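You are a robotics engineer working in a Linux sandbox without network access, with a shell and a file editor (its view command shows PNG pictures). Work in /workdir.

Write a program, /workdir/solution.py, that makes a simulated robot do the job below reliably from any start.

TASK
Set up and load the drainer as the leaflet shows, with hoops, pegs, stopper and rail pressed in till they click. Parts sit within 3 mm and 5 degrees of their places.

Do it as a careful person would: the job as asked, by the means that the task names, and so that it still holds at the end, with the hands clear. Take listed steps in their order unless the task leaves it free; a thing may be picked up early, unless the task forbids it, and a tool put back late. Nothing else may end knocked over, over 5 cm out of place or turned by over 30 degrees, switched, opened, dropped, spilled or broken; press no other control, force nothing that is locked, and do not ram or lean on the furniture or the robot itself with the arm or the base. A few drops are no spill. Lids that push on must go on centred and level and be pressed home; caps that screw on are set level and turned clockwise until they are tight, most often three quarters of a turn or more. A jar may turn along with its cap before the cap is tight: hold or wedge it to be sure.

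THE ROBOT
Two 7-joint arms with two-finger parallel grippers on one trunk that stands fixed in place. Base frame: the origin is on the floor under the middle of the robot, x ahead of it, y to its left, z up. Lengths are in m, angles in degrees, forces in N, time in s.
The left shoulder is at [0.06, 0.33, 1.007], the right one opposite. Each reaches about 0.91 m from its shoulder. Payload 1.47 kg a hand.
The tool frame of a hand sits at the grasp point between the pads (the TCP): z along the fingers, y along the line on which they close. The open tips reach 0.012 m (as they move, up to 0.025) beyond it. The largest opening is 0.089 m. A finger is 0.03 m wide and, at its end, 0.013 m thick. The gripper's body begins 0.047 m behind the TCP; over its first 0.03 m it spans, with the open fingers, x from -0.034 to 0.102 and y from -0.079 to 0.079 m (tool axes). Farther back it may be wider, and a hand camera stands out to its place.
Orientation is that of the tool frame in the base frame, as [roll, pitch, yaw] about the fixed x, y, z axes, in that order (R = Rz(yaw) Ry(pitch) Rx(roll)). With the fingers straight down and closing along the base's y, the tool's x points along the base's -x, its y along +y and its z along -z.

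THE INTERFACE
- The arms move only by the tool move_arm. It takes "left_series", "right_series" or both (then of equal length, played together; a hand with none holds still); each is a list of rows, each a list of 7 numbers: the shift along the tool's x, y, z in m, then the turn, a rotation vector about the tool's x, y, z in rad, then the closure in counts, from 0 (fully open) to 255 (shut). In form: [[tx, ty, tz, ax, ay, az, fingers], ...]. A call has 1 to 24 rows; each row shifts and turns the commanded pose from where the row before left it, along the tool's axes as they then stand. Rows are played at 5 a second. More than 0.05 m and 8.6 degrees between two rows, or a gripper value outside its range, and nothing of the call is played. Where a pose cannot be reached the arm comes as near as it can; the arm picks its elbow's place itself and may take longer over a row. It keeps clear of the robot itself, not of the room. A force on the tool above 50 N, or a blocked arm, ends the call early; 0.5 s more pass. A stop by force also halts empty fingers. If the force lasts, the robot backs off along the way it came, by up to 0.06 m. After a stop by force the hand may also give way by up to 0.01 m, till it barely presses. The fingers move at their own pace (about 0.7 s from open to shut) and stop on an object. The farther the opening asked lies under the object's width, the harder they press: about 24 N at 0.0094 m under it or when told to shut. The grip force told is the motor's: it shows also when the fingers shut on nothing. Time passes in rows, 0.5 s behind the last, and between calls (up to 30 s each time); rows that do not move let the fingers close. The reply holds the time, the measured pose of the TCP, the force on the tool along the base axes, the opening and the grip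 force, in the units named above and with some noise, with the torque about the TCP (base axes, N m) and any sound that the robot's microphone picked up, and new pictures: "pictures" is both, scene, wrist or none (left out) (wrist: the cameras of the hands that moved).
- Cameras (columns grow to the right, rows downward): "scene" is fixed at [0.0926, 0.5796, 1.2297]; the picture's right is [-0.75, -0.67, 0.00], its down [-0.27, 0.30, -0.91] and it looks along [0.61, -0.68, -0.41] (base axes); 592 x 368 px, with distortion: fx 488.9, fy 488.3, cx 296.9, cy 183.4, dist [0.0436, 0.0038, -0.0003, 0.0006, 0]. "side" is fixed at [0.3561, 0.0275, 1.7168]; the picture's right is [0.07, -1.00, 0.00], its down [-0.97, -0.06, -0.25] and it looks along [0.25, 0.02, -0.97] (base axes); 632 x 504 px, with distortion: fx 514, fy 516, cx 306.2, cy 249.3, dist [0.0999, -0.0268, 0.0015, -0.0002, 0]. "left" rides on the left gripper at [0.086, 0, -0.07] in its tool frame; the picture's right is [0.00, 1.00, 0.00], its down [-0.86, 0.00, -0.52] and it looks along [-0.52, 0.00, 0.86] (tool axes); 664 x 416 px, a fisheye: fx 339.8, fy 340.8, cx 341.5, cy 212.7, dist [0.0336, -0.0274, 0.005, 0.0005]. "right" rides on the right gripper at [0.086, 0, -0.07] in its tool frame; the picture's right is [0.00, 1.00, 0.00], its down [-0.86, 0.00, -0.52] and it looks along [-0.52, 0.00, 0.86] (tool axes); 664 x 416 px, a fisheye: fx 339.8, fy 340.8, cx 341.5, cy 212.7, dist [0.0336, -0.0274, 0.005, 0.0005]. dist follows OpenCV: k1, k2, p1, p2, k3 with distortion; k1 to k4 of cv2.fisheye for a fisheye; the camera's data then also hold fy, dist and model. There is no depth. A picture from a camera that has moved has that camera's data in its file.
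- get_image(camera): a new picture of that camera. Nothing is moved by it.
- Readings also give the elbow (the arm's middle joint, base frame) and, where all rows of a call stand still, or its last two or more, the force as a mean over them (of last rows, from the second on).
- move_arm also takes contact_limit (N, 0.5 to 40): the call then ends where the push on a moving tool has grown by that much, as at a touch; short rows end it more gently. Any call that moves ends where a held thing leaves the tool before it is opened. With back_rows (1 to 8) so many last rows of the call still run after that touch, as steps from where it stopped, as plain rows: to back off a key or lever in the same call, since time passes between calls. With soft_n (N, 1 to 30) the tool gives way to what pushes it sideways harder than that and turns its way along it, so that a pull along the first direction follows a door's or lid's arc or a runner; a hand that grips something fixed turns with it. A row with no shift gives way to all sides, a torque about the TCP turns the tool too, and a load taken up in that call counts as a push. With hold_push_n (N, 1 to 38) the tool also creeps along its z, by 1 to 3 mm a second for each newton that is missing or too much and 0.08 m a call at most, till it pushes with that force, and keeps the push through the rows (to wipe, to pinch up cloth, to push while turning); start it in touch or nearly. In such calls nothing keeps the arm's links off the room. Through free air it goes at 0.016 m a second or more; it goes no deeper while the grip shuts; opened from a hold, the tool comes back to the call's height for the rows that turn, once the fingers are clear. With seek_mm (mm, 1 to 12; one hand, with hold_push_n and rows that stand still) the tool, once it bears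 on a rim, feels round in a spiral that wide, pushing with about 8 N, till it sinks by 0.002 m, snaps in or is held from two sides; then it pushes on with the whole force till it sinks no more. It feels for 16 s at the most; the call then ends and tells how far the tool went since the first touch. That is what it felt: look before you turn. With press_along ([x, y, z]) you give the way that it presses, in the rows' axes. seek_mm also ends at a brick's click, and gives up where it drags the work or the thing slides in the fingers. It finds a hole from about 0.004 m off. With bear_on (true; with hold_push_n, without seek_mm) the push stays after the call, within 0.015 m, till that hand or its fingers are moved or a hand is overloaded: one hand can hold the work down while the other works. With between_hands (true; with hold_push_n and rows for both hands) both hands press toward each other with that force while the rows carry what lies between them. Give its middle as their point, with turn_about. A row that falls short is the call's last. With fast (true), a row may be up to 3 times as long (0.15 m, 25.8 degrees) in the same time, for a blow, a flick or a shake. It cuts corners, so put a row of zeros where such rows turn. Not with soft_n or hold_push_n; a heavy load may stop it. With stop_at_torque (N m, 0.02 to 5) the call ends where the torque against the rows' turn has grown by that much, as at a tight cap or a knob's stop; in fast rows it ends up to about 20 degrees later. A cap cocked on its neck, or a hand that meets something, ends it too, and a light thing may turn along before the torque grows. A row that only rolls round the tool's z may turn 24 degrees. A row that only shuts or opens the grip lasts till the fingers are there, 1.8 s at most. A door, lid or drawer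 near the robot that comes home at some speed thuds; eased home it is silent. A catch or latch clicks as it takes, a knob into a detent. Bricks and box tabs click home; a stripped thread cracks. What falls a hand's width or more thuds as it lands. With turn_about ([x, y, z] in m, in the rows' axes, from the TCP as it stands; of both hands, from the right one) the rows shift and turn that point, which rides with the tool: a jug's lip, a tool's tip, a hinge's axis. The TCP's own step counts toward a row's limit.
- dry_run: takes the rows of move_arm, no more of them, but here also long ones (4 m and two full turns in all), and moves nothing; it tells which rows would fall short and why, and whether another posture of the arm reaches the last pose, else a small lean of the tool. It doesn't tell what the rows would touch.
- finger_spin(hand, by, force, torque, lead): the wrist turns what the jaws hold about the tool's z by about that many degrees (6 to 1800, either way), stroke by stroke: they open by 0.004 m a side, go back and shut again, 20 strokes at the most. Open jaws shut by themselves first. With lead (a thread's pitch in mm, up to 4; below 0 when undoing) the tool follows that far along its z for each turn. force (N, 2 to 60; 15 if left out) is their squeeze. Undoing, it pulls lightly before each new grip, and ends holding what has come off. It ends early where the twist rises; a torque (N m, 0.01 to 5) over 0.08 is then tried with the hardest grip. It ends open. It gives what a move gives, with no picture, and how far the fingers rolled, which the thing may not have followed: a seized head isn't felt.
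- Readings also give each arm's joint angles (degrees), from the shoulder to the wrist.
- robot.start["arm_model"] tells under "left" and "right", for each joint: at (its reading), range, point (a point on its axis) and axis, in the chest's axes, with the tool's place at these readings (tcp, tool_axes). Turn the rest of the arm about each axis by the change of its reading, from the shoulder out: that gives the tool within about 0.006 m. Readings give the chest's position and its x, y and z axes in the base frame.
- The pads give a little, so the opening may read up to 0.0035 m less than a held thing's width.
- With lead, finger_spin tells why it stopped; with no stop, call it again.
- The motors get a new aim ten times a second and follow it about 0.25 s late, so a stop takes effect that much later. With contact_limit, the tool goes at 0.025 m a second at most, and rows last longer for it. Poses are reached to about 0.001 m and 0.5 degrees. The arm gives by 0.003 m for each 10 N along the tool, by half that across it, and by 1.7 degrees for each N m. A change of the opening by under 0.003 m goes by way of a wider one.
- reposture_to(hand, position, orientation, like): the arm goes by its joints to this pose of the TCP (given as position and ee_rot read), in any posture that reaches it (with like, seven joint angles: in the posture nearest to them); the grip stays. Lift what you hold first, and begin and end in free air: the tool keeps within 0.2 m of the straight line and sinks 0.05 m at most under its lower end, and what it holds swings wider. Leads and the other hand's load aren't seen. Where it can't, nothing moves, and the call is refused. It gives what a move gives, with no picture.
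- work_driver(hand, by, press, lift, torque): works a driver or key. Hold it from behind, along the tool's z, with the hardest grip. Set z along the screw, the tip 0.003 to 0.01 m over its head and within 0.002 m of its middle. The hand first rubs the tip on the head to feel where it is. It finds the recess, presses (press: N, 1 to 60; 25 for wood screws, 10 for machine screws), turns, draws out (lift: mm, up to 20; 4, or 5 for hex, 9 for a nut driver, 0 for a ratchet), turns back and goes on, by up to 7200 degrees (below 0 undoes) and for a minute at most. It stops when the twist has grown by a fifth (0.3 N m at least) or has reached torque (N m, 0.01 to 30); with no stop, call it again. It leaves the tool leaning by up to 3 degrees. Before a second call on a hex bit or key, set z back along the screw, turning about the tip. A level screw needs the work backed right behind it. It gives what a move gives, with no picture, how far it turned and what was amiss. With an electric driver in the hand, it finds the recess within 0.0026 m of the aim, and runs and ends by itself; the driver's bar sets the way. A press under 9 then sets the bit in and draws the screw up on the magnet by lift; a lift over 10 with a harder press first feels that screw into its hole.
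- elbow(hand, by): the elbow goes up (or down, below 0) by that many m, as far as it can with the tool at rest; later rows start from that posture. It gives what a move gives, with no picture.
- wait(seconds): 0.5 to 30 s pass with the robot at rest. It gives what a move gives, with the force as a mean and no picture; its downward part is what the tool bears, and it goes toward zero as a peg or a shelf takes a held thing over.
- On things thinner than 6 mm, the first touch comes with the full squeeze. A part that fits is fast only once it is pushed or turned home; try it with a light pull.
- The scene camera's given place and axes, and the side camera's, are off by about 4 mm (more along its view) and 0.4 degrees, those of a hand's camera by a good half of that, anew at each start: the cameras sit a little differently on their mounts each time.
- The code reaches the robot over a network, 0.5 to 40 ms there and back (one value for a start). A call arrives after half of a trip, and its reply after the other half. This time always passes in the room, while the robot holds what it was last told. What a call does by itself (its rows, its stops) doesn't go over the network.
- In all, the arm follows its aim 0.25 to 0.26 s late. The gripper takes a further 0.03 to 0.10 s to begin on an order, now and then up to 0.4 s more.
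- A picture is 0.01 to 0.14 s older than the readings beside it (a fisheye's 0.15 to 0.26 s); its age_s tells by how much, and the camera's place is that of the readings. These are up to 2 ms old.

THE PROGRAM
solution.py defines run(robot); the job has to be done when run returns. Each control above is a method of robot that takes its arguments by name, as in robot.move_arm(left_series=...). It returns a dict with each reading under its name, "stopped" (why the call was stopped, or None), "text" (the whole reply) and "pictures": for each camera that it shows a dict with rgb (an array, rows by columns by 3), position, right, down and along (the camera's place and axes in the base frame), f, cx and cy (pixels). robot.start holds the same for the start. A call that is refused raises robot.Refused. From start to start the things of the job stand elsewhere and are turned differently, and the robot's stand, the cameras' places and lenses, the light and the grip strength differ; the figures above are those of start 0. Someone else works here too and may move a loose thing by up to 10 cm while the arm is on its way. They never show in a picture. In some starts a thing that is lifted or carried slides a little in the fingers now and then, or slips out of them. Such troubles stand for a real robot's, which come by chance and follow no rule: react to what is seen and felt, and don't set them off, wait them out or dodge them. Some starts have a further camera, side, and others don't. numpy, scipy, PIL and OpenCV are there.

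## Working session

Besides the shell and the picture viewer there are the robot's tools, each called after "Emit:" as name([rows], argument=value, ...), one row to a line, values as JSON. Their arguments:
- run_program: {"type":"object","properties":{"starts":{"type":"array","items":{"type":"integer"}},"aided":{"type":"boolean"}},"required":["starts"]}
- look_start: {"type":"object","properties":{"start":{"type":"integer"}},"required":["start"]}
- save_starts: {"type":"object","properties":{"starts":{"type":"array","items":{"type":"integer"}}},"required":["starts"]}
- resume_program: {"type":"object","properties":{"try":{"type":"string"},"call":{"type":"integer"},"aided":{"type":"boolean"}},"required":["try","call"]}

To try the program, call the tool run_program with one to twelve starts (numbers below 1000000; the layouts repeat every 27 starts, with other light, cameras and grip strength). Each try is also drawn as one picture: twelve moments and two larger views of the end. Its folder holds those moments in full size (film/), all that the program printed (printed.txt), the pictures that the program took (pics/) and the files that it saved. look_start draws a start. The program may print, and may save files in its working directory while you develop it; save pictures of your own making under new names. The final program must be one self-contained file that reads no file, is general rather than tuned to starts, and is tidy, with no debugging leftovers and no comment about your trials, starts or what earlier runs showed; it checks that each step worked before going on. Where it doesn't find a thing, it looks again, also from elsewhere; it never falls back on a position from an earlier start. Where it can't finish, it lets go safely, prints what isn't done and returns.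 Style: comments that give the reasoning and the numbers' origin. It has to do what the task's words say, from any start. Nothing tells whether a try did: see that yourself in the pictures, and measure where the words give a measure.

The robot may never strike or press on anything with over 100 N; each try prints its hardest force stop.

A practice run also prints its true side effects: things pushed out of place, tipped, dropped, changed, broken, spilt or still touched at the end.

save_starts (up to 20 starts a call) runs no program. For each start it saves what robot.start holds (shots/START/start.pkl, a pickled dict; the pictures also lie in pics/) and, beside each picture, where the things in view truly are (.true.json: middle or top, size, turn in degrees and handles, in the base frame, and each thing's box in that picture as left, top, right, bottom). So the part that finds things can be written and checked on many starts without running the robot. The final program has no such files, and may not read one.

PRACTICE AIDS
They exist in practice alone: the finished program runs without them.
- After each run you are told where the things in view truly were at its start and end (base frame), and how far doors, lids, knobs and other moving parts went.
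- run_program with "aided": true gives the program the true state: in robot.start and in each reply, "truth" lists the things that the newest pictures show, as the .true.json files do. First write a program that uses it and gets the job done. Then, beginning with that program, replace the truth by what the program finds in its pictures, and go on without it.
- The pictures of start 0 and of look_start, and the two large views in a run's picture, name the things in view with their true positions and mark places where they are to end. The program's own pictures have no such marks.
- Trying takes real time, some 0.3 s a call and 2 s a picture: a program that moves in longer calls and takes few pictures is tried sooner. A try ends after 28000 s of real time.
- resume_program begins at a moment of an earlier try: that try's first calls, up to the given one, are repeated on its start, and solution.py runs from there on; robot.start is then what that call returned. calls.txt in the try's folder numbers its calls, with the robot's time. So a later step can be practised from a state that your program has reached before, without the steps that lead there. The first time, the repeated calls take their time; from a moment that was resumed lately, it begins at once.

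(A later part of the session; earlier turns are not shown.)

```bash
cd /workdir; sed -n 420,500p src/6_job.py; cat src/4_arm.py
```

```text
    def do(self, step):
        """One try at a step."""
        arm = next((arm for arm in self.arms if arm.load), None) or self.pick_up(step)
        if not arm:
            return
        thing, (goal, entry) = arm.load, self.goal_of(step)
        self.carry(arm, goal @ step.kind.twins, entry[0])
        lookers = self.set_down(arm, step)
        if step.clicks and not self.clicked():
            raise Trouble(f"the {thing.kind.name} has come unclicked")
        self.check(thing, step, self.look(*lookers))

    def turn_round(self, thing, step):
        """No single grip serves both ends: lay the thing down so that one does."""
        goal, entry = self.goal_of(step)
        places, lies = self.free_places(thing.kind, thing.kind.stances[:2], 2), thing.pose
        extra = np.full(len(places), np.inf)
        for i, place in enumerate(places):
            thing.pose = place
            if gaps(thing.shape, shifted(place, 5 * MM * EZ)[None], self.obstacles(thing), 4 * MM)[0] >= 4 * MM:
                onward = self.plan(thing, goal @ step.kind.twins, entry[0])
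                extra[i] = onward.cost if onward else np.inf
        thing.pose = lies
        grip = self.plan(thing, places, 0.022 * EZ, extra)
        if not grip:
            raise Trouble(f"no grip on the {thing.kind.name} is within reach")
        self.fetch(thing, grip)
        self.lay_down(grip.arm, places[extra < extra.min() + 2])

    def lay_down(self, arm, places):
        """Put the held thing on the board, in the easiest of the places."""
        place = self.carry(arm, places, 0.025 * EZ)
        self.find_in_hand(arm, self.look(*self.watch(arm)))
        final = arm.load.twin_of(place) @ inverse(arm.hold)
        arm.feel(shifted(final, 0.015 * EZ)) or arm.feel(shifted(final, -0.01 * EZ))
        arm.let_go(arm.width + SPARE_TO_LEAVE)
        self.leave(arm)

    def recover(self, patience):
        """Find what a hand has lost, and lay down what it has held through more troubles than patience."""
        for arm in self.arms:
            thing = arm.load
            if thing and arm.has_lost_it():
                arm.let_go(arm.width)
                arm.play(line(arm.aim, shifted(arm.aim, 0.05 * EZ)))
                self.find_again(thing)
            elif thing and arm.troubles > patience:
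                self.lay_down(arm, self.free_places(thing.kind, thing.kind.stances[:2], 3))

    def work(self):
        self.survey()
        for step in self.steps:
            for _ in range(5):
                try:
                    if not step.part:
                        self.recover(1)
                        self.do(step)
                except Trouble as trouble:
                    print(f"{step.kind.name}: {trouble}")
                    for arm in self.arms:
                        arm.troubles += 1
            if not step.part:
                return

    def finish(self):
        self.recover(-1)
        for arm in self.arms:
            self.park(arm)


def run(robot):
    job = Job(robot)
    for stage in (job.work, job.finish):
        try:
            stage()
        except Trouble as trouble:
            print(trouble)
    undone = [step.kind.name for step in job.steps if not step.part]
    print("Not done: " + ", ".join(undone) if undone else "The drainer is set up and loaded.")


# ---------------------------------------------------------------- the arms

class Trouble(Exception):
    """A step went wrong in a way that a new look and a new try may mend."""


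class Arm:
    """One arm: its readings, its kinematics and its moves."""

    # Elbow up, with the wrist bent down, to either side, or up.
    SEEDS = np.radians([(0, 15, 0, 100, q5, q6, 0) for q5, q6 in ((0, 50), (-80, 50), (80, 50), (0, -45))])
    # The arm as balls: from the elbow to the wrist, then wrist, body, camera and fingers.
    FOREARM = np.linspace(0, 1, 5)[:, None]
    HAND = np.array([(0, 0, -0.17), (0, 0.04, -0.08), (0, -0.04, -0.08), (0.08, 0, -0.085),
                     (0, 0.03, -0.01), (0, -0.03, -0.01)])
    RADII = np.array([0.085, 0.075, 0.07, 0.07, 0.075, 0.06, 0.06, 0.06, 0.04, 0.045, 0.045])

    def __init__(self, robot, side, listen):
        start, model = robot.start, robot.start["arm_model"][side]
        chest = pose(np.transpose(start["chest axes"]), start["chest position"])
        self.robot, self.side, self.listen = robot, side, listen
        self.pivots, self.axes = apply(chest, np.array(model["point"])), unit(model["axis"]) @ chest[:3, :3].T
        self.zero, self.limits = np.radians(model["at"]), np.radians(model["range"])
        self.tool = chest @ pose(spin(spin_of(np.transpose(model["tool_axes"]))), model["tcp"])
        self.load = self.hold = None        # the thing in the hand, and its pose in the tool frame
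        self.closure = self.troubles = 0     # troubles: how often a step has failed with this load
        self.read(start)
        self.aim = self.pose                # the commanded pose, which the rows shift and turn
        self.lens = start["pictures"][side]
        camera = np.column_stack([self.lens[axis] for axis in ("right", "down", "along")])
        self.mount = inverse(self.pose) @ pose(spin(spin_of(camera)), self.lens["position"])

    def read(self, reply):
        def reading(name):
            return np.array(reply[f"{self.side}_{name}"], float)

        self.pose = pose(Rotation.from_euler("xyz", reading("ee_rot"), degrees=True).as_matrix(), reading("position"))
        self.joints, self.width = np.radians(reading("joint angles")), float(reading("gripper_width"))
        self.listen(reply)
        if self.load:
            self.load.pose = self.pose @ self.hold

    @property
    def shape(self):
        return hand_shape(round(self.width / MM))

    def forward(self, joints):
        """For a stack of postures: the tool's pose and each joint's pivot and axis."""
        turns = spin((joints - self.zero)[..., None] * self.axes)
        links = pose(turns, self.pivots - np.einsum("...ij,...j->...i", turns, self.pivots))
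        for i in range(1, 7):
            links[..., i, :, :] = links[..., i - 1, :, :] @ links[..., i, :, :]
        pivots, axes = (np.einsum("...ij,...j->...i", links[..., :3, :3], v) for v in (self.pivots, self.axes))
        return links[..., 6, :, :] @ self.tool, pivots + links[..., :3, 3], axes

    def solve(self, goals, joints, rounds, ease=0.0):
        """Damped least squares, as the robot follows rows; ease draws the elbow upright.

        Gives the joints and whether they reach the goals. 0.3 m weighs turns against shifts.
        """
        for _ in range(rounds):
            tools, pivots, axes = self.forward(joints)
            miss = np.concatenate([(goals - tools)[..., :3, 3], 0.3 * spin_of(goals @ inverse(tools))], -1)
            slopes = np.concatenate([np.cross(axes, tools[..., None, :3, 3] - pivots), 0.3 * axes], -1)
            drift = -ease * joints * (0, 0, 1, 0, 0.15, 0, 0)
            wanted = miss - np.einsum("...i,...ij->...j", drift, slopes)
            gram = np.swapaxes(slopes, -1, -2) @ slopes + 1e-4 * np.eye(6)
            change = drift + (slopes @ np.linalg.solve(gram, wanted[..., None]))[..., 0]
            joints = joints + change / np.maximum(1, np.abs(change).max(-1, keepdims=True) / 0.5)
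        return joints, np.linalg.norm(miss, axis=-1) < 2 * MM

    def strain(self, joints):
        """What a posture costs: joints near their ends, the elbow swung out or nearly straight."""
        spare = np.degrees(np.minimum(joints - self.limits[:, 0], self.limits[:, 1] - joints))
        degrees = np.degrees(joints)
        cost = (2 * np.sum(np.maximum(1 - spare / 45, 0) ** 2, -1) + (degrees[..., 2] / 70) ** 2
                + (degrees[..., 4] / 150) ** 2 + np.maximum((70 - degrees[..., 3]) / 25, 0) ** 2)
        # The arm is at full stretch with the elbow at 28 degrees.
        return np.where((spare.min(-1) > 6) & (degrees[..., 3] > 38), cost, np.inf)

    def postures(self, goals):
        """For each goal a posture from each seed, and its strain (infinite if out of reach)."""
        flat = goals.reshape(-1, 4, 4)
        joints = np.zeros((len(flat), len(self.SEEDS), 7))
        strain = np.full(joints.shape[:2], np.inf)
        # The wrist is 0.25 m behind the TCP and gets no farther than 0.74 m from the shoulder.
        within = np.linalg.norm(flat[:, :3, 3] - 0.25 * flat[:, :3, 2] - self.pivots[0], axis=1) < 0.74
        chosen = np.flatnonzero(within & (flat[:, 2, 2] < 0.1))
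        if len(chosen):
            _, first, copies = np.unique(flat[chosen].reshape(-1, 16).round(2), axis=0,
                                         return_index=True, return_inverse=True)
            found, reached = self.solve(flat[chosen[first], None], np.tile(self.SEEDS, (len(first), 1, 1)), 22, 0.3)
            found = (found + np.pi) % (2 * np.pi) - np.pi
            joints[chosen] = found[copies.ravel()]
            strain[chosen] = np.where(reached, self.strain(found), np.inf)[copies.ravel()]
        return joints.reshape(goals.shape[:-2] + joints.shape[1:]), strain.reshape(goals.shape[:-2] + (-1,))

    def follow(self, path, joints):
        """The postures that the arm will take along a path, or None if it cannot keep to it."""
        track = []
        for goal in path:
            joints, reached = self.solve(goal, joints, 4)
            # The robot slows down for a joint that has far to go; 25 degrees in a row is a wrist flip.
            if not reached or np.isinf(self.strain(joints)) or (track and np.abs(joints - track[-1]).max() > 0.44):
                return None
            track.append(joints)
        return np.array(track)

    def balls(self, joints):
        tools, pivots, _ = self.forward(np.atleast_2d(joints))
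        forearm = pivots[:, None, 3] + self.FOREARM * (pivots[:, None, 4] - pivots[:, None, 3])
        return np.concatenate([forearm, apply(tools, self.HAND)], 1)

    def distance_to(self, other, joints):
        """How near this arm comes, in any of the postures, to the other arm and what they hold."""
        mine, theirs = self.balls(joints), other.balls(other.joints)[0]
        least = (np.linalg.norm(mine[:, :, None] - theirs, axis=-1) - self.RADII[:, None] - self.RADII).min()
        if self.load:
            middles = apply(self.forward(np.atleast_2d(joints))[0] @ self.hold, self.load.shape.middle)
            least = min(least, (np.linalg.norm(middles - theirs, axis=-1) - self.RADII).min() - self.load.shape.radius)
        if other.load:
            least = min(least, (np.linalg.norm(mine - other.load.middle, axis=-1) - self.RADII).min()
                        - other.load.shape.radius)
        return least

    def command(self, rows, **options):
        """Play rows of six numbers; tells whether the arm was stopped."""
        reply = self.robot.move_arm(**{self.side + "_series": [[*row, self.closure] for row in rows.tolist()]}, **options)
        self.read(reply)
        self.aim = functools.reduce(np.matmul, pose(spin(rows[:, 3:]), rows[:, :3]), self.aim)
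        if reply["stopped"] or "hold_push_n" in options or apart(self.aim, self.pose)[0] > 5 * MM:
            self.aim = self.pose
        if self.load and self.has_lost_it():
            raise Trouble(f"the {self.load.kind.name} has left the {self.side} hand")
        return bool(reply["stopped"])

    def has_lost_it(self):
        return self.width < self.gripped - min(5 * MM, self.gripped / 2)

    def play(self, path, **options):
        """Move through the poses, a row for each; tells whether the arm was stopped on the way."""
        steps = inverse(np.concatenate([[self.aim], path[:-1]])) @ path
        rows = np.column_stack([steps[:, :3, 3], spin_of(steps)])
        return any(self.command(rows[i:i + 24], **options) for i in range(0, len(rows), 24))

    def move(self, path):
        """Follow a path through free air."""
        # Half a degree of error at the start of a long way puts its end 5 mm off; much more is a hindrance.
        if self.play(path) or apart(self.pose, path[-1])[0] > 15 * MM:
            raise Trouble(f"the {self.side} arm did not get where it was sent")

    def feel(self, goal, force=3.0):
        """Move straight to a pose, slowly; tells whether a touch ended the move."""
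        return self.play(line(self.aim, goal, 5 * MM, 2), contact_limit=force)

    def steady(self, goal, within):
        """Work the tool onto a pose; tells whether it touched something.

        The joints stick and slip, which scatters the tool by about 0.5 mm round
        its aim. Making up for all of a miss would add to that, so only half is.
        """
        for _ in range(6):
            miss = (goal - self.pose)[:3, 3] * (1, 1, 0.5)
            if np.linalg.norm(miss) < within and apart(self.pose, goal)[1] < 0.4:
                break
            self.aim = between(self.aim, self.pose, 0.5)
            if self.feel(goal):
                return True
        return False

    def jaws(self, opening):
        """Set the opening; the counts are evenly spread over the 89 mm."""
        closure = max(round(255 * (1 - opening / 0.0889)), 0)
        if closure != self.closure:
            self.closure = closure
            self.command(np.zeros((2, 6)))

    def take(self, thing, hold):
        self.load, self.hold, self.gripped, self.troubles = thing, hold, self.width, 0
        thing.pose = self.pose @ hold

    def let_go(self, opening):
        self.load = None
        self.jaws(opening)

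    def reposture(self, goal, joints):
        """Go to a pose by the joints; tells whether the robot found a way."""
        orientation = Rotation.from_matrix(goal[:3, :3]).as_euler("xyz", degrees=True)
        try:
            self.read(self.robot.reposture_to(hand=self.side, position=goal[:3, 3].tolist(),
                                              orientation=orientation.tolist(), like=np.degrees(joints).tolist()))
        except self.robot.Refused:
            return False
        self.aim = goal if apart(goal, self.pose)[0] < 5 * MM else self.pose
        return True
```

```bash
cd /workdir; cat src/5_moves.py
```

```text
# ---------------------------------------------------------------- planning and moving

DOWN = about(EX, 180)       # fingers down, camera on the far side
BACK_OFF, RISE = 0.025, 0.045   # the hand leaves a grip along its fingers, then upward
SPARE_TO_TAKE, SPARE_TO_LEAVE = (12 * MM, 7 * MM), 7 * MM    # opening beyond the part's width
# How far the finger tips reach past the gripped point, and what a shallow grip costs.
DEPTHS = [(12 * MM, 0), (9 * MM, 0.1), (6 * MM, 0.3), (4 * MM, 0.6), (3 * MM, 0.9), (2 * MM, 1.4)]


def hover_over(tool):
    return shifted(tool @ at(z=-BACK_OFF), RISE * EZ)


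def aimed(eyes, target, headings):
    """Camera poses at the eyes that look at the target; the picture's top points to the heading."""
    along = unit(np.asarray(target) - eyes)
    right = unit(np.cross(along, spin(np.radians(headings)[..., None] * EZ)[..., 0]))
    return pose(np.stack(np.broadcast_arrays(right, np.cross(along, right), along), -1), eyes)


def unlike(views, target):
    """A dislike of the directions from which a target has been seen: one view tells little of depth."""
    seen = unit(np.array([view.camera[:3, 3] for view in views]).reshape(-1, 3) - target)
    return lambda rays: 3 * np.sum((rays @ seen.T) ** 4, 1)


def effort(a, b):
    """What it costs to go from one posture to another; a quarter turn of one joint costs 0.4."""
    return 0.16 * np.sum((a - b) ** 2, -1)


class Grip:
    """A planned way to hold a thing: hold is the thing's pose in the tool frame."""

    def __init__(self, arm, hold, width, spare, posture, cost):
        self.arm, self.hold, self.width, self.spare = arm, hold, width, spare
        self.posture, self.cost = posture, cost


class Mover:
    """Moves the two arms among the things that are known."""

    def __init__(self, robot):
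        self.robot, self.heard = robot, ""
        self.arms = [Arm(robot, side, self.listen) for side in ("left", "right")]
        self.things, self.room = [], []

    def listen(self, reply):
        self.heard += " ".join(text for text in reply["text"].splitlines() if text.startswith("heard"))

    def other(self, arm):
        return self.arms[arm is self.arms[0]]

    def obstacles(self, but=None):
        return [thing for thing in self.things + self.room if thing is not but]

    def route(self, arm, start, joints, goal, posture, hand, load=None, hold=None):
        """The lowest way up, across and down that is clear: its poses and postures, or None.

        On the way across the tool turns as it would if every joint went evenly
        to its new angle. That takes the way round that the joints' ranges allow.
        """
        step, turn, margin = (0.03, 6, 0.014) if load else (0.04, 7.5, 0.022)
        turns = arm.forward(np.linspace(joints, posture, 21))[0]
        count = int(max(apart(start, goal)[0] / step, 20 * apart(turns[:-1], turns[1:])[1].max() / turn)) + 2
        direct = pose(arm.forward(np.linspace(joints, posture, count))[0][:, :3, :3],
                      np.linspace(start[:3, 3], goal[:3, 3], count))
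        direct[0], direct[-1] = start, goal
        obstacles = self.obstacles(load)
        for lift in (0, 0.02, 0.04, 0.06, 0.08, 0.10, 0.125, 0.15, 0.18, 0.22, 0.26):
            across = direct.copy()
            across[:, 2, 3] = np.maximum(direct[:, 2, 3], direct[:, 2, 3].min() + lift)
            if gaps(hand, across, obstacles, margin).min() < margin:
                continue
            if load and gaps(load.shape, across @ hold, obstacles, margin).min() < margin:
                continue
            # The repeated poses at both corners keep the lagging arm from cutting them.
            path = np.concatenate([line(start, across[0], step, turn), across, across[-1:],
                                   line(across[-1], goal, step, turn)])
            track = arm.follow(path, joints)
            if track is None:
                return None
            if self.other(arm).load and arm.distance_to(self.other(arm), track) < 0:
                continue
            forearm = arm.balls(track)[:, :len(arm.FOREARM)].reshape(-1, 3)
            if all(t.shape.nearest(apply(inverse(t.pose), forearm), 0.08) >= 0.08 for t in obstacles):
                return path, track
        return None

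    def make_way(self, arm, track):
        """Send the other arm away if this one would come within 3 cm of it."""
        if arm.distance_to(self.other(arm), track) < 0.03 and not self.other(arm).load:
            self.park(self.other(arm))

    def follow_route(self, arm, path, track):
        self.make_way(arm, track)
        arm.move(path)

    def rest_pose(self, arm):
        """Before its own shoulder, well above the table and out of the other arm's way."""
        return at(0.42, np.sign(arm.pivots[0, 1]) * 0.42, 1.05) @ about(EY, -15) @ DOWN

    def park(self, arm):
        rest = self.rest_pose(arm)
        postures, strains = arm.postures(rest)
        way = self.route(arm, arm.pose, arm.joints, rest, postures[np.argmin(strains)], arm.shape)
        if way and arm.distance_to(self.other(arm), way[1]) > 0:
            arm.move(way[0])
        else:
            self.withdraw(arm)
            arm.reposture(rest, postures[np.argmin(strains)])

    def withdraw(self, arm):
        """Straight up and back to the arm's place of rest, without turning the tool."""
        raised = shifted(arm.aim, max(1.0 - arm.aim[2, 3], 0) * EZ)
        back = pose(arm.aim[:3, :3], self.rest_pose(arm)[:3, 3])
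        if apart(arm.aim, back)[0] > 0.02:
            arm.play(np.concatenate([line(arm.aim, raised), line(raised, back)]))

    def gates(self, arm, goal, posture):
        """Where an empty hand can set out from to reach a pose in about the given posture: (pose, joints).

        Rows cannot set the elbow. If it is wrong where the arm stands, the arm
        must first move by its joints, which it may do only well above the table.
        """
        way = self.route(arm, arm.pose, arm.joints, goal, posture, arm.shape)
        if way and np.degrees(np.abs(way[1][-1] - posture)).max() < 25:
            yield arm.pose, arm.joints
        shoulder, partner = arm.pivots[0], self.other(arm)
        outward = shoulder + 0.48 * unit((goal[:3, 3] - shoulder) * (1, 1, 0))
        for x, y, _ in (outward, self.rest_pose(arm)[:3, 3], goal[:3, 3]):
            gate, joints = pose(goal[:3, :3], (x, y, max(goal[2, 3], 1.05))), posture
            for station in line(goal, gate):
                joints = arm.solve(station, joints, 4)[0]
            if (np.isfinite(arm.strain(joints)) and not (partner.load and arm.distance_to(partner, joints) < 0.06)
                    and self.route(arm, gate, joints, goal, posture, arm.shape)):
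                yield gate, joints

    def travel(self, arm, goal, posture):
        """Bring an empty hand to a pose, in about the given posture."""
        for gate, joints in self.gates(arm, goal, posture):
            if gate is not arm.pose:
                self.withdraw(arm)
                self.make_way(arm, np.linspace(arm.joints, joints, 20))
                if not arm.reposture(gate, joints):
                    continue
            way = self.route(arm, arm.pose, arm.joints, goal, posture, arm.shape)
            if way:
                return self.follow_route(arm, *way)
        raise Trouble(f"the {arm.side} arm finds no way")

    def clearance(self, tool, width, spare, thing):
        """How near the hand comes to other things at a grip: open on the way there, shut above it."""
        rises = np.array([0, 0.02, 0.045, 0.08])[:, None] * EZ
        way_in = np.concatenate([[tool @ at(z=-BACK_OFF / 2)], shifted(tool @ at(z=-BACK_OFF), rises)])
        obstacles, least = self.obstacles(thing), 8 * MM
        for opening, places in ((width + spare, tool[None]), (width, shifted(tool, rises)), (width + spare, way_in)):
            if least > 0:
                least = gaps(hand_shape(round(opening / MM)), places, obstacles, least).min()
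        return least

    def plan(self, thing, goals, lift, extra=0.0):
        """The best grip with which one arm can carry a thing to one of the goals, or None.

        lift is the offset from a goal at which the carrying ends; extra is a
        cost for each goal. Reach is worked out for all grips at once, the slower
        collision checks only for those that may still beat the best so far.
        """
        kind, options = thing.kind, []
        nominal = kind.frames @ at(z=-0.015)
        for arm in self.arms:
            first, before = arm.postures(thing.pose @ nominal)
            last, after = arm.postures(goals[:, None] @ nominal)
            costs = before[:, :, None] + after[:, :, None] + effort(first[:, :, None], last[:, :, None])
            costs = costs.reshape(*costs.shape[:2], -1)
            least = costs.min(-1) + kind.costs + np.reshape(extra, (-1, 1))
            for k, g in np.argwhere(np.isfinite(least)):
                i, j = divmod(np.argmin(costs[k, g]), len(arm.SEEDS))
                options.append((least[k, g], arm, goals[k], g, first[g, i], last[k, g, j]))
        known = {}

        def squeeze(tool, width, spare):
            """What it costs to bring the hand that close to things; under 1 mm is too close."""
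            key = (tool.round(4) + 0.0).tobytes(), width, spare
            if key not in known:
                gap = self.clearance(tool, width, spare, thing)
                known[key] = 1.5 * (1 - gap / (8 * MM)) ** 2 if gap > 1 * MM else np.inf
            return known[key]

        best, failures = None, 0
        for cost, arm, goal, g, first, last in sorted(options, key=lambda option: option[0]):
            bound, choice, width = best.cost - 0.05 if best else np.inf, None, kind.widths[g]
            if cost >= bound or failures > 25:
                break
            for (depth, shallow), (narrow, spare) in itertools.product(DEPTHS, enumerate(SPARE_TO_TAKE)):
                hold = at(z=tip_reach(width) - depth) @ inverse(kind.frames[g])
                total = cost + shallow + 0.4 * narrow
                if total < bound:
                    total += squeeze(thing.pose @ inverse(hold), width, spare)
                if total < bound:
                    total += squeeze(goal @ inverse(hold), width, SPARE_TO_LEAVE)
                if total < bound and all(hand_shape(round((width + s) / MM)).nearest(apply(hold, kind.shape.points), MM)
                                         >= MM for s in (spare, SPARE_TO_LEAVE)):
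                    bound, choice = total, Grip(arm, hold, width, spare, None, total)
            if choice:
                tool = thing.pose @ inverse(choice.hold)
                first = arm.solve(tool, first, 6)[0]
                approach = arm.follow(line(tool, hover_over(tool)), first)
                if approach is not None and self.carriage(arm, tool, first, thing, choice.hold, width, goal, last, lift):
                    choice.posture, best = approach[-1], choice
                else:
                    failures += 1
        return best

    def carriage(self, arm, tool, joints, thing, hold, width, goal, posture, lift):
        """The route of a held thing to its place above the goal, if the arm can also finish from there."""
        final = goal @ inverse(hold)
        above = shifted(final, lift)
        way = self.route(arm, tool, joints, above, arm.solve(above, posture, 8)[0],
                         hand_shape(round(width / MM)), thing, hold)
        if way and arm.follow(np.concatenate([line(above, final), line(final, hover_over(final))]), way[1][-1]) is not None:
            return way
        return None

    def carry(self, arm, goals, lift):
        """Carry what the arm holds to above the easiest of the goals; gives that goal."""
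        finals = goals @ inverse(arm.hold)
        postures, strains = arm.postures(finals)
        costs = strains + effort(postures, arm.joints)
        least, choice = np.inf, None
        for k, seed in zip(*np.unravel_index(np.argsort(costs, None), costs.shape)):
            if costs[k, seed] >= least:
                break
            gap = self.clearance(finals[k], arm.width, SPARE_TO_LEAVE, arm.load)
            total = costs[k, seed] + 1.5 * (1 - gap / (8 * MM)) ** 2
            way = gap > 0 and total < least and self.carriage(arm, arm.pose, arm.joints, arm.load, arm.hold,
                                                              arm.width, goals[k], postures[k, seed], lift)
            if way:
                least, choice = total, (goals[k], way)
        if not choice:
            raise Trouble(f"there is no way to carry the {arm.load.kind.name}")
        self.follow_route(arm, *choice[1])
        return choice[0]

    def hands(self):
        return [(arm.shape, arm.pose) for arm in self.arms]

    def vantage(self, arm, points, but, dislike):
        """The best pose from which an arm's camera sees the points: (cost, tool, posture).

        dislike gives a cost for each direction in which the camera may stand.
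        """
        target = points.mean(0)
        ways = [(about(EZ, heading) @ about(EY, slope))[:3, 2]
                for heading in range(0, 360, 20) for slope in (20, 40, 55, 70)]
        eyes = target + np.concatenate([np.array(ways) * distance for distance in (0.24, 0.30, 0.38)])
        tools = aimed(eyes[:, None], target, np.arange(0, 360, 45)).reshape(-1, 4, 4) @ inverse(arm.mount)
        tools = tools[tools[:, 2, 2] < -0.3]
        postures, strains = arm.postures(tools)
        costs = 0.5 * strains + effort(postures, arm.joints) + 0.4      # 0.4: for moving at all
        postures = np.vstack([arm.joints, postures[np.arange(len(tools)), costs.argmin(1)]])
        tools, costs = np.concatenate([[arm.pose], tools]), np.r_[0, costs.min(1)]
        rays = (tools @ arm.mount)[:, :3, 3] - target
        costs += (np.linalg.norm(rays, axis=1) / 0.27) ** 2 + dislike(unit(rays))
        partner = self.other(arm)
        blockers = [(t.shape, t.pose) for t in self.things if t is not but]
        best = (np.inf, None, None)
        for i in np.argsort(costs):
            if costs[i] >= best[0]:
                break
            if partner.load and arm.distance_to(partner, postures[i]) < 0.025:
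                continue
            if gaps(arm.shape, tools[i:i + 1], self.obstacles(), 0.03)[0] < 0.03:
                continue
            sight = Sight(arm, tools[i], [(arm.shape, tools[i]), (partner.shape, partner.pose)])
            total = costs[i] + 7 * (1 - sight.shows(points, blockers).mean())
            if total < best[0] and (i == 0 or any(self.gates(arm, tools[i], postures[i]))):
                best = (total, tools[i], postures[i])
        return best

    def look(self, *arms):
        """A picture from each of the arms. A still row first: a picture is up to 0.26 s old."""
        reply = self.robot.move_arm(pictures="wrist", **{a.side + "_series": [[0] * 6 + [a.closure]] for a in arms})
        for arm in self.arms:
            arm.read(reply)
        return [View(reply["pictures"][arm.side]["rgb"], arm, self.hands()) for arm in arms]
```

```bash
cd /workdir; cat src/3_vision.py; cat dbg.py mk.py ed.py
```

```text
# ---------------------------------------------------------------- pictures

def edge_field(image):
    """Edge contrast times (cos, sin) of twice the gradient's angle, from all three colours."""
    gx, gy = (cv2.Scharr(image, cv2.CV_32F, *d, scale=1 / 32) for d in ((1, 0), (0, 1)))
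    total = np.ones((1, 3), np.float32)
    field = np.dstack([cv2.transform(gx * gx - gy * gy, total), cv2.transform(2 * gx * gy, total)])
    size = np.sqrt(cv2.magnitude(field[..., 0], field[..., 1])) + 1e-3
    # Contrast is taken relative to the local brightness, so shade counts like sun.
    level = cv2.GaussianBlur(cv2.transform(image, total / 3), (0, 0), 3) + 25
    return field / (size * level)[..., None]


def sample(image, pixels):
    pixels = pixels.astype(np.float32)
    return cv2.remap(image, pixels[..., 0], pixels[..., 1], cv2.INTER_LINEAR)


class Sight:
    """What the camera of an arm sees with the tool at a pose; hands are (shape, pose)."""

    def __init__(self, arm, tool, hands):
        self.arm, self.tool, self.hands = arm, tool, hands

    @property
    def camera(self):
        return self.tool @ self.arm.mount

    def project(self, points):
        """Pixels of points, by OpenCV's fisheye model."""
        lens, local = self.arm.lens, apply(inverse(self.camera), points)
        aside = np.hypot(local[..., 0], local[..., 1]) + 1e-9
        angle = np.arctan2(aside, local[..., 2])
        bent = angle * np.polyval([*lens["dist"][::-1], 1], angle ** 2)
        scale = (bent / aside)[..., None] * (lens["f"], lens["fy"])
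        return local[..., :2] * scale + (lens["cx"], lens["cy"])

    def shows(self, points, blockers=()):
        """Which points lie in the picture and behind neither a hand nor a blocker."""
        camera, pixels = self.camera, self.project(points)
        height, width = self.arm.lens["rgb"].shape[:2]
        seen = np.all((pixels > 6) & (pixels < (width - 6, height - 6)), -1)
        seen &= angle_between(points - camera[:3, 3], camera[:3, 2]) < 58   # the corners are black
        for shape, place in [*self.hands, *blockers]:
            back = inverse(place)
            seen[seen] = ~shape.hides(apply(back, points[seen]), apply(back, camera[:3, 3]))
        return seen


class View(Sight):
    """A picture that the camera of an arm has taken where it is now."""

    def __init__(self, rgb, arm, hands):
        super().__init__(arm, arm.pose, hands)
        self.image = cv2.GaussianBlur(rgb.astype(np.float32), (0, 0), 0.6)
        self.edges = edge_field(self.image)

    def tints(self):
        """How well each pixel fits each of the colours (0 to 255)."""
        red, green, blue = cv2.split(np.log(self.image + 4))
        measures = np.dstack([red - green, blue - green, green - np.median(green)])
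        return np.dstack([255 * np.exp(-0.5 * np.sum(((measures - middle) / spread) ** 2, -1))
                          for middle, spread in np.float32(list(COLOURS.values()))]).astype(np.uint8)


class Trace:
    """The edges of one thing in one view, and the picture's edges near each of them."""

    PEAKS = 5

    def __init__(self, thing, view, scene, window):
        shape, place, camera = thing.shape, thing.pose, view.camera
        eye = apply(inverse(place), camera[:3, 3])
        chosen = shape.facing(eye)
        blockers = [(t.shape, t.pose) for t in scene if t is not thing] + [(shape, place)]
        chosen = chosen[view.shows(apply(place, shape.skin(chosen)), blockers)]
        self.thing, self.view, self.chosen = thing, view, chosen
        self.points = apply(place, shape.apparent(chosen, eye))
        self.pixels = view.project(self.points)
        if not len(chosen):
            return
        slopes = np.stack([view.project(self.points + 1e-4 * e) - self.pixels
                           for e in np.eye(3)], -1) / 1e-4
        tangent = np.einsum("nij,nj->ni", slopes, shape.along[chosen] @ place[:3, :3].T)
        self.normal = unit(tangent[:, ::-1] * (1, -1))
        self.slope = np.einsum("ni,nij->nj", self.normal, slopes)
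        # Errors along an edge go together, so 20 pixels of it count as one reading.
        self.weight = np.linalg.norm(tangent, axis=1) * shape.spacing / 20
        self.find_peaks(window)

    def find_peaks(self, window):
        steps = np.arange(-window, window + 0.1, 0.5)
        nx, ny = self.normal.T
        field = sample(self.view.edges, self.pixels[:, None] + steps[:, None] * self.normal[:, None])
        line = field[..., 0] * (nx * nx - ny * ny)[:, None] + field[..., 1] * (2 * nx * ny)[:, None]
        before, here, after = line[:, :-4], line[:, 2:-2], line[:, 4:]
        is_peak = (here > line[:, 1:-3]) & (here >= line[:, 3:-1])
        # Grain gives contrasts of up to 0.012; from 0.04 on an edge is beyond doubt.
        strength = np.where(is_peak, np.clip((here - 0.012) / 0.03, 0, 1), 0)
        vertex = 0.5 * (before - after) / np.minimum(before - 2 * here + after, -1e-6)
        best = np.argsort(-strength * here, axis=1)[:, :self.PEAKS]
        self.offsets = np.take_along_axis(steps[2:-2] + np.clip(vertex, -0.5, 0.5), best, 1)
        self.strength = np.take_along_axis(strength, best, 1)

    def slopes_for(self, centre, axes):
        """Pixels across each edge for a shift along, and a turn about, the given axes."""
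        return np.hstack([self.slope @ axes, np.cross(self.points - centre, self.slope) @ axes])

    def agreement(self):
        """For each edge sample, how well an edge of the picture lies on it (0 to 1)."""
        return (self.strength * np.exp(-0.5 * (self.offsets / 1.2) ** 2)).max(1)


def traces(things, views, scene, window=3):
    found = (Trace(thing, view, scene, window) for thing in things for view in views)
    return [t for t in found if len(t.chosen) >= 8]


def doubt(shift, turn, axes=np.eye(3), lever=np.zeros(3)):
    """How far a pose may be off: mm along, and degrees about, each of three axes.

    lever leads from the point about which the thing turns to its middle.
    """
    spread = np.zeros((6, 6))
    spread[:3, :3] = axes * np.asarray(shift) * MM
    spread[3:, 3:] = axes * np.radians(turn)
    spread[:3, 3:] = np.cross(spread[3:, 3:].T, lever).T
    return spread


def settle_edges(slopes, found, start, blur, tries):
    """The most likely unknowns (in units of their doubt), by annealed soft matching.

    Each edge sample is drawn to the picture's edges near it. The pull reaches
    `blur` pixels at first and narrows, so that close parallel edges sort
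    themselves out. Several starting guesses are run and the best one is kept.
    """
    offsets, strength, weight = (np.concatenate([getattr(t, k) for t in found])
                                 for k in ("offsets", "strength", "weight"))
    guesses = start + np.random.default_rng(0).normal(size=(tries, len(start))) * 0.8
    guesses[0] = start
    for width in np.geomspace(blur, 0.7, 14):
        misses = offsets - ((guesses - start) @ slopes.T)[..., None]
        pulls = strength * np.exp(-0.5 * (misses / width) ** 2)
        support = pulls.sum(-1) + 0.08
        score = np.log(support) @ weight - 0.5 * np.sum(guesses ** 2, 1)
        trust = weight / support / width ** 2
        stiffness = slopes.T * (trust * pulls.sum(-1))[:, None] @ slopes + np.eye(len(start))
        force = (trust * (pulls * misses).sum(-1)) @ slopes - guesses
        guesses = guesses + np.linalg.solve(stiffness, force[..., None])[..., 0]
    return guesses[np.argmax(score)]


def fit(doubts, views, scene, window=10, arms=()):
    """Move the things (doubts: thing -> doubt) so that their edges match the views.

    With arms, the mounts of their cameras are fitted as well. The robot's data
    have them about 3 mm and 0.25 degrees off.
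    """
    owners = [*doubts, *arms]
    spreads = {**doubts, **{arm: doubt(3.5, 0.3) for arm in arms}}
    first = {**{t: t.pose for t in doubts}, **{arm: arm.mount for arm in arms}}
    slots = {owner: slice(6 * i, 6 * i + 6) for i, owner in enumerate(owners)}
    unknowns = np.zeros(6 * len(owners))
    for reach, tries in ((window, 1 if arms else 12), (max(window / 2, 4), 1), (4, 1)):
        found = traces(doubts, views, scene, reach)
        if not found:
            return []
        rows = []
        for t in found:
            row = np.zeros((len(t.points), len(unknowns)))
            row[:, slots[t.thing]] = t.slopes_for(t.thing.middle, np.eye(3)) @ spreads[t.thing]
            if t.view.arm in arms:
                camera = t.view.camera
                row[:, slots[t.view.arm]] = (-t.slopes_for(camera[:3, 3], camera[:3, :3])
                                             @ spreads[t.view.arm])
            rows.append(row)
        unknowns = settle_edges(np.vstack(rows), found, unknowns, reach / 3, tries)
        for owner in owners:
            shift, turn = np.split(spreads[owner] @ unknowns[slots[owner]], 2)
            if owner in doubts:
                middle = apply(first[owner], owner.shape.middle)
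                owner.pose = pose(spin(turn), middle + shift) @ at(*-middle) @ first[owner]
            else:
                owner.mount = first[owner] @ pose(spin(turn), shift)
    return traces(doubts, views, scene)


def length(found):
    """How much edge is traced, in readings."""
    return sum(t.weight.sum() for t in found)


def match(found):
    """The share of the traced edges that the pictures bear out."""
    return sum(t.agreement() @ t.weight for t in found) / length(found) if found else 0.0


def tint(thing, views, scene):
    """How well the thing's core shows its colour where nothing else hides it."""
    core, values = apply(thing.pose, thing.kind.core), []
    blockers = [(t.shape, t.pose) for t in scene if t is not thing]
    for view in views:
        seen = view.shows(core + 0.5 * MM * EZ, blockers)
        if seen.any():
            values.append(sample(view.tints[..., thing.kind.colour], view.project(core[seen])[None])[0])
    return np.concatenate(values).mean() / 255 if values else 0.0


class Search:
    """Looks for things by stacking the views, as seen from above, level by level.

    An edge or a colour that really lies at a level falls on the same spot in
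    all views; anything higher or lower is smeared out.
    """

    BINS = 8

    def __init__(self, views, low, high, cell):
        self.views, self.cell, self.low = views, cell, np.array(low[:2])
        self.size = 8 * np.ceil((np.array(high[:2]) - self.low) / cell / 8).astype(int)
        self.levels = {}

    def level(self, index):
        """Evidence for edges in each of the directions, then for each colour."""
        if index not in self.levels:
            # Projecting every eighth point is enough: the lens bends smoothly.
            xs, ys = (low + self.cell * (np.arange(-8, n + 8, 8) + 3.5) for low, n in zip(self.low, self.size))
            points = lattice(xs, ys, (index * 2 * self.cell,))
            edges = tints = count = 0
            for view in self.views:
                coarse = np.column_stack([view.project(points), view.shows(points)])
                fine = cv2.resize(np.float32(coarse).reshape(len(xs), len(ys), 3), None, fx=8, fy=8)[8:-8, 8:-8]
                seen = np.float32(fine[..., 2:] > 0.75)
                field = edge_field(sample(view.image, fine))
                edges = edges + seen * field / (cv2.magnitude(field[..., 0], field[..., 1])[..., None] + 0.04)
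                tints, count = tints + seen * sample(view.tints, fine), count + seen
            edges, tints = edges / np.maximum(count, 1.5), tints / np.maximum(count, 1.5) / 255
            angles = 2 * np.pi * np.arange(self.BINS) / self.BINS
            maps = [cv2.dilate(edges @ np.float32([np.cos(a), np.sin(a)]), np.ones((3, 3))) for a in angles]
            self.levels[index] = np.stack(maps + list(np.moveaxis(tints, -1, 0))).astype(np.float16)
        return self.levels[index]

    def template(self, kind, stance):
        """The level edges that show from above, and their directions."""
        shape, eye = kind.shape, apply(inverse(stance), np.array([0.01, 0.02, 2.0]))
        chosen = shape.facing(eye)
        chosen = chosen[~shape.hides(shape.skin(chosen), eye)]
        along = shape.along[chosen] @ stance[:3, :3].T
        level = np.flatnonzero(np.abs(along[:, 2]) < 0.6)
        level = level[np.random.default_rng(0).permutation(len(level))[:90]]
        return apply(stance, shape.points[chosen[level]]), along[level]

    def gather(self, points, channels, cache):
        """The mean evidence under the points, for every place of their origin."""
        total = np.zeros(self.size, np.float32)
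        steps = np.round(points / (self.cell, self.cell, 2 * self.cell)).astype(int)
        for (i, j, k), channel in zip(steps, channels):
            if (k, channel) not in cache:
                cache[k, channel] = self.level(k)[channel].astype(np.float32)
            source = cache[k, channel][max(i, 0):max(self.size[0] + i, 0), max(j, 0):max(self.size[1] + j, 0)]
            total[max(-i, 0):, max(-j, 0):][:source.shape[0], :source.shape[1]] += source
        return total / len(points)

    def score(self, kind, option, points, along, core, cache):
        """Edges times colour. A little of each is granted, so that neither rules a place out alone."""
        dx, dy, _ = (along @ option[:3, :3].T).T
        bins = np.round(-np.arctan2(dy, dx) / np.pi * self.BINS).astype(int) % self.BINS
        return ((self.gather(apply(option, points), bins, cache) + 0.05)
                * (self.gather(apply(option, core), [self.BINS + kind.colour] * len(core), cache) + 0.1))

    def guesses(self, kind, stances, heights):
        """Poses of a kind, resting in one of the stances at one of the heights; the likeliest first."""
        found = []
        for stance in stances:
            points, along = self.template(kind, stance)
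            core, cache, plumb = apply(stance, kind.core), {}, abs(stance[2, 2]) > 0.99
            span = 360 / len(kind.twins) if plumb else 360
            turns = int(np.radians(span) * np.hypot(*points.T[:2]).max() / (2.5 * self.cell)) + 1
            turns = 1 if kind.round and plumb else turns
            for z in heights:
                options = [at(z=z) @ about(EZ, yaw) for yaw in np.arange(turns) * span / turns]
                scores = np.array([self.score(kind, option, points, along, core, cache) for option in options])
                best, which = scores.max(0), scores.argmax(0)
                peaks = np.argwhere(best == cv2.dilate(best, np.ones((9, 9))))
                for cell in sorted(map(tuple, peaks), key=lambda cell: -best[cell])[:10]:
                    found.append((best[cell], at(*self.low + self.cell * np.array(cell)) @ options[which[cell]] @ stance))
        return [place for _, place in sorted(found, key=lambda entry: -entry[0])]


# ======== development harness (not part of the final program)
import pickle, time, traceback, os
np.set_printoptions(precision=2, suppress=True, linewidth=220)
LOG = open('log.txt', 'w', buffering=1)
def log(*a): print(*a, file=LOG)
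KINDS = {k.name: k for k in (TRAY, PARTS_BOARD, SURROUNDINGS, HOOPS, PEGS, STOPPERS, RAILS, CUPS, DIVIDERS, SAUCERS, GLASSES)}
TRUE = {'drainer base': 'base', 'saucer hoop': 'hoop', 'orange peg': 'peg', 'black drain stopper': 'stopper', 'steel rail': 'rail',
        'hooked cutlery cup': 'cup', 'cup divider': 'divider', 'saucer': 'saucer', 'amber tea glass': 'glass'}
class Spy:
    def __init__(s, robot):
        s.r, s.start, s.Refused, s.n, s.t, s.truth, s.last = robot, robot.start, robot.Refused, 0, 0, None, None
    def __getattr__(s, name):
        def call(**kw):
            s.n += 1
            try: r = getattr(s.r, name)(**kw)
            except s.Refused as e:
                log('  #%d %s REFUSED %s' % (s.n, name, e)); raise
            s.t = r.get('time_s', s.t); s.last = r
            if r.get('pictures'): s.truth = r.get('truth')
            h = kw.get('hand') or ('left' if 'left_series' in kw else 'right')
            opt = {k: (np.round(v, 2).tolist()) for k, v in kw.items() if k in ('contact_limit', 'hold_push_n', 'seek_mm', 'soft_n')}
            e = ''
            if name == 'move_arm' and not r['stopped']:
                rows = np.array(kw[h + '_series']); A = functools.reduce(np.matmul, pose(spin(rows[:, 3:6]), rows[:, :3]), JOB[0].arms[h == 'right'].aim)
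                e = 'e%s' % ((r[h + '_position'] - A[:3, 3]) * 1e3).round(1)
            stop = r['stopped'] or ''
            if 'changed by as much' in stop: stop = 'TOUCH' + stop.split()[3]
            log('  #%d t%.0f %s n%d %s p%s %s F%s w%.1f %s %s' % (s.n, s.t, h[0] + ('' if name == 'move_arm' else ' ' + name), len(kw.get(h + '_series', ())), ' '.join(k[0] + str(v) for k, v in opt.items()), (np.array(r[h + '_position']) * 1e3).round(1), e,
                np.array(r[h + '_contact_force']).round().astype(int), r[h + '_gripper_width'] * 1e3, stop[:110], ' '.join(l for l in r['text'].splitlines() if l.startswith(('heard', 'note', 'seek')))))
            return r
        return call
def err(job, thing):
    T = [t for t in (job.robot.truth or []) if TRUE.get(t['name']) == thing.kind.name]
    if not T: return ''
    t = min(T, key=lambda t: np.linalg.norm(thing.middle - t['centre']))
    return 'err%s tilt %.1f/%s' % (((thing.middle - t['centre']) * 1e3).round(1), angle_between(thing.pose[:3, 2], EZ), t.get('tilt', 0))
def state(job):
    ix = lambda t: job.things.index(t) if t in job.things else None
    return dict(n=job.robot.n, things=[(t.kind.name, t.pose) for t in job.things], room=[t.pose for t in job.room],
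                holders=[(ix(a), ix(b)) for a, b in job.holders.items()], parts=[ix(s.part) for s in job.steps],
                arms=[dict(mount=a.mount, closure=a.closure, load=ix(a.load), hold=a.hold, gripped=getattr(a, 'gripped', 0), pose=a.pose, aim=a.aim, joints=a.joints, width=a.width) for a in job.arms])
def restore(job, S):
    job.things = [Thing(KINDS[k], p) for k, p in S['things']]; job.room = [Thing(SURROUNDINGS, p) for p in S['room']]
    get = lambda i: None if i is None else job.things[i]
    job.board = (job.all_of(PARTS_BOARD) or [None])[0]; job.holders = {get(a): get(b) for a, b in S['holders'] if a is not None and b is not None}
    for s, i in zip(job.steps, S['parts']): s.part = get(i)
    for a, d in zip(job.arms, S['arms']): a.__dict__.update(d); a.load = get(d['load'])
def wrap(cls, name, before=None, after=None):
    old = getattr(cls, name)
    def new(s, *a, **k):
        if before: before(s, *a)
        t0 = time.process_time(); r = old(s, *a, **k)
        if after: after(s, r, time.process_time() - t0, *a)
        return r
    setattr(cls, name, new)
def _look(job, views, dt, *arms):
    pickle.dump(dict(state=state(job), truth=job.robot.truth, views=[(v.arm.side, cv2.imencode('.png', job.robot.last['pictures'][v.arm.side]['rgb'])[1]) for v in views]),
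                open('look%03d.pkl' % job.robot.n, 'wb'))
wrap(Mover, 'look', after=_look)
def _conf(job, r, dt, thing, views, guesses):
    if views and job.robot.n > 0 and thing in job.things:
        F = traces([thing], views, job.things)
        log('      %s %s match %.2f tint %.2f n%s moved %s %.1fdeg %s cpu %.1f' % ('fit' if r else 'NOFIT', thing.kind.name, match(F), tint(thing, views, job.things), [round(f.weight.sum()) for f in F], ((thing.middle - apply(guesses[0][0], thing.shape.middle)) * 1e3).round(1), apart(guesses[0][0], thing.pose)[1], err(job, thing), dt))
wrap(Finder, 'confirm', after=_conf)
_fit = fit
def fit(doubts, views, scene, window=10, arms=()):
    first = {t: t.middle for t in doubts}; R = {t: t.pose for t in doubts}; found = _fit(doubts, views, scene, window, arms)
    if arms:
        for t in doubts: log('      fit %s w%d match %.2f n%s moved %s %.1fdeg %s' % (t.kind.name, window, match(found), [round(f.weight.sum()) for f in found], ((t.middle - first[t]) * 1e3).round(1), apart(R[t], t.pose)[1], err(JOB[0], t)))
    return found
VERBOSE, JOB = [True], [None]
def quiet(*a): VERBOSE[0] = False
def loud(job, r, dt, *a):
    VERBOSE[0] = True
    if isinstance(r, list):
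        for t in r: log('   found', t.kind.name, (t.middle * 1e3).round(1), err(job, t), 'cpu %.1f' % dt)
        if not r: log('   no', a[0].name, 'cpu %.1f' % dt)
def _admit(job, r, dt, cands, views, count):
    log('   admit', cands[0][1].kind.name if cands else '', np.sort([m for m, t in cands])[::-1][:5], *['%s %s' % ((t.middle * 1e3).round(1), err(job, t)) for t in r])
wrap(Finder, 'admit', after=_admit)
def _do(job, step):
    pickle.dump(state(job), open('state%03d.pkl' % job.robot.n, 'wb')); log('== step', job.steps.index(step), step.kind.name, 'call', job.robot.n, 't%.0f' % job.robot.t)
wrap(Job, 'do', _do)
wrap(Job, 'fetch', lambda job, thing, g: log('   fetch %s %s cost %.1f w%.0f+%.0f z%s x%s' % (thing.kind.name, g.arm.side, g.cost, g.width * 1e3, g.spare * 1e3, (thing.pose @ inverse(g.hold))[:3, 2], (thing.pose @ inverse(g.hold))[:3, 0])))
wrap(Job, 'lower', after=lambda job, r, dt, arm, step, *a: log('   lower', r, 'left %.1f' % (job.height_left(arm, step) * 1e3)))
wrap(Job, 'watch', after=lambda job, r, dt, arm: log('   watch', len(r), (r[-1].pose @ r[-1].mount)[:3, 3] - arm.load.middle, 'cpu %.1f' % dt))
wrap(Job, 'press', after=lambda job, r, dt, *a: log('   press', r))
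_print = print
def print(*a, **k):
    _print(*a, **k)
    if 'file' not in k: _print('>>', *a, file=LOG)
_run = run
_init = Job.__init__
def _new_init(job, robot):
    JOB[0] = job
    if RESUME:
        now = robot.start; robot.start = pickle.load(open(RESUME[0] + '/start.pkl', 'rb')); _init(job, robot)
        S = pickle.load(open(RESUME[0] + '/state%03d.pkl' % RESUME[1], 'rb')); restore(job, S); robot.n = S['n']
        for a, d in zip(job.arms, S['arms']): a.read(now); a.aim = d.get('aim', a.pose)
        job.survey = lambda: None
    else: _init(job, robot)
    if ONLY: job.steps[:] = [job.steps[i] for i in ONLY]
    pickle.dump(robot.start, open('start.pkl', 'wb'))
Job.__init__ = _new_init
def run(robot):
    try: _run(Spy(robot))
    except Exception:
        log(traceback.format_exc()); raise
    log('cpu %.0f' % time.process_time())
import sys,glob,os
src=''.join(open(f).read() for f in sorted(glob.glob('/workdir/src/[0-9]_*.py')))
if len(sys.argv)>1 and sys.argv[1]=='final': pass
else:
    src+=open('/workdir/dbg.py').read()
    src+='\nONLY=[%s]'%os.environ.get('ONLY','')
    src+='\nRESUME=%r\n'%((('/workdir/runs/'+sys.argv[1],int(sys.argv[2])) if len(sys.argv)>2 else None),)
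    if os.environ.get('EXP'): src+=open('/workdir/'+os.environ['EXP']).read()
compile(src,'s','exec'); open('/workdir/solution.py','w').write(src)
def sub(p,old,new):
    p='/workdir/src/'+[f for f in __import__('os').listdir('/workdir/src') if f.startswith(str(p))][0] if isinstance(p,int) else p
    s=open(p).read(); assert s.count(old)==1,(s.count(old),old); open(p,'w').write(s.replace(old,new))
def span(p,start,end,new):
    p='/workdir/src/'+[f for f in __import__('os').listdir('/workdir/src') if f.startswith(str(p))][0] if isinstance(p,int) else p
    s=open(p).read(); assert s.count(start)==1,(s.count(start),start); i=s.index(start); k=s.index(end,i+1) if end else len(s); open(p,'w').write(s[:i]+new+s[k:])
```

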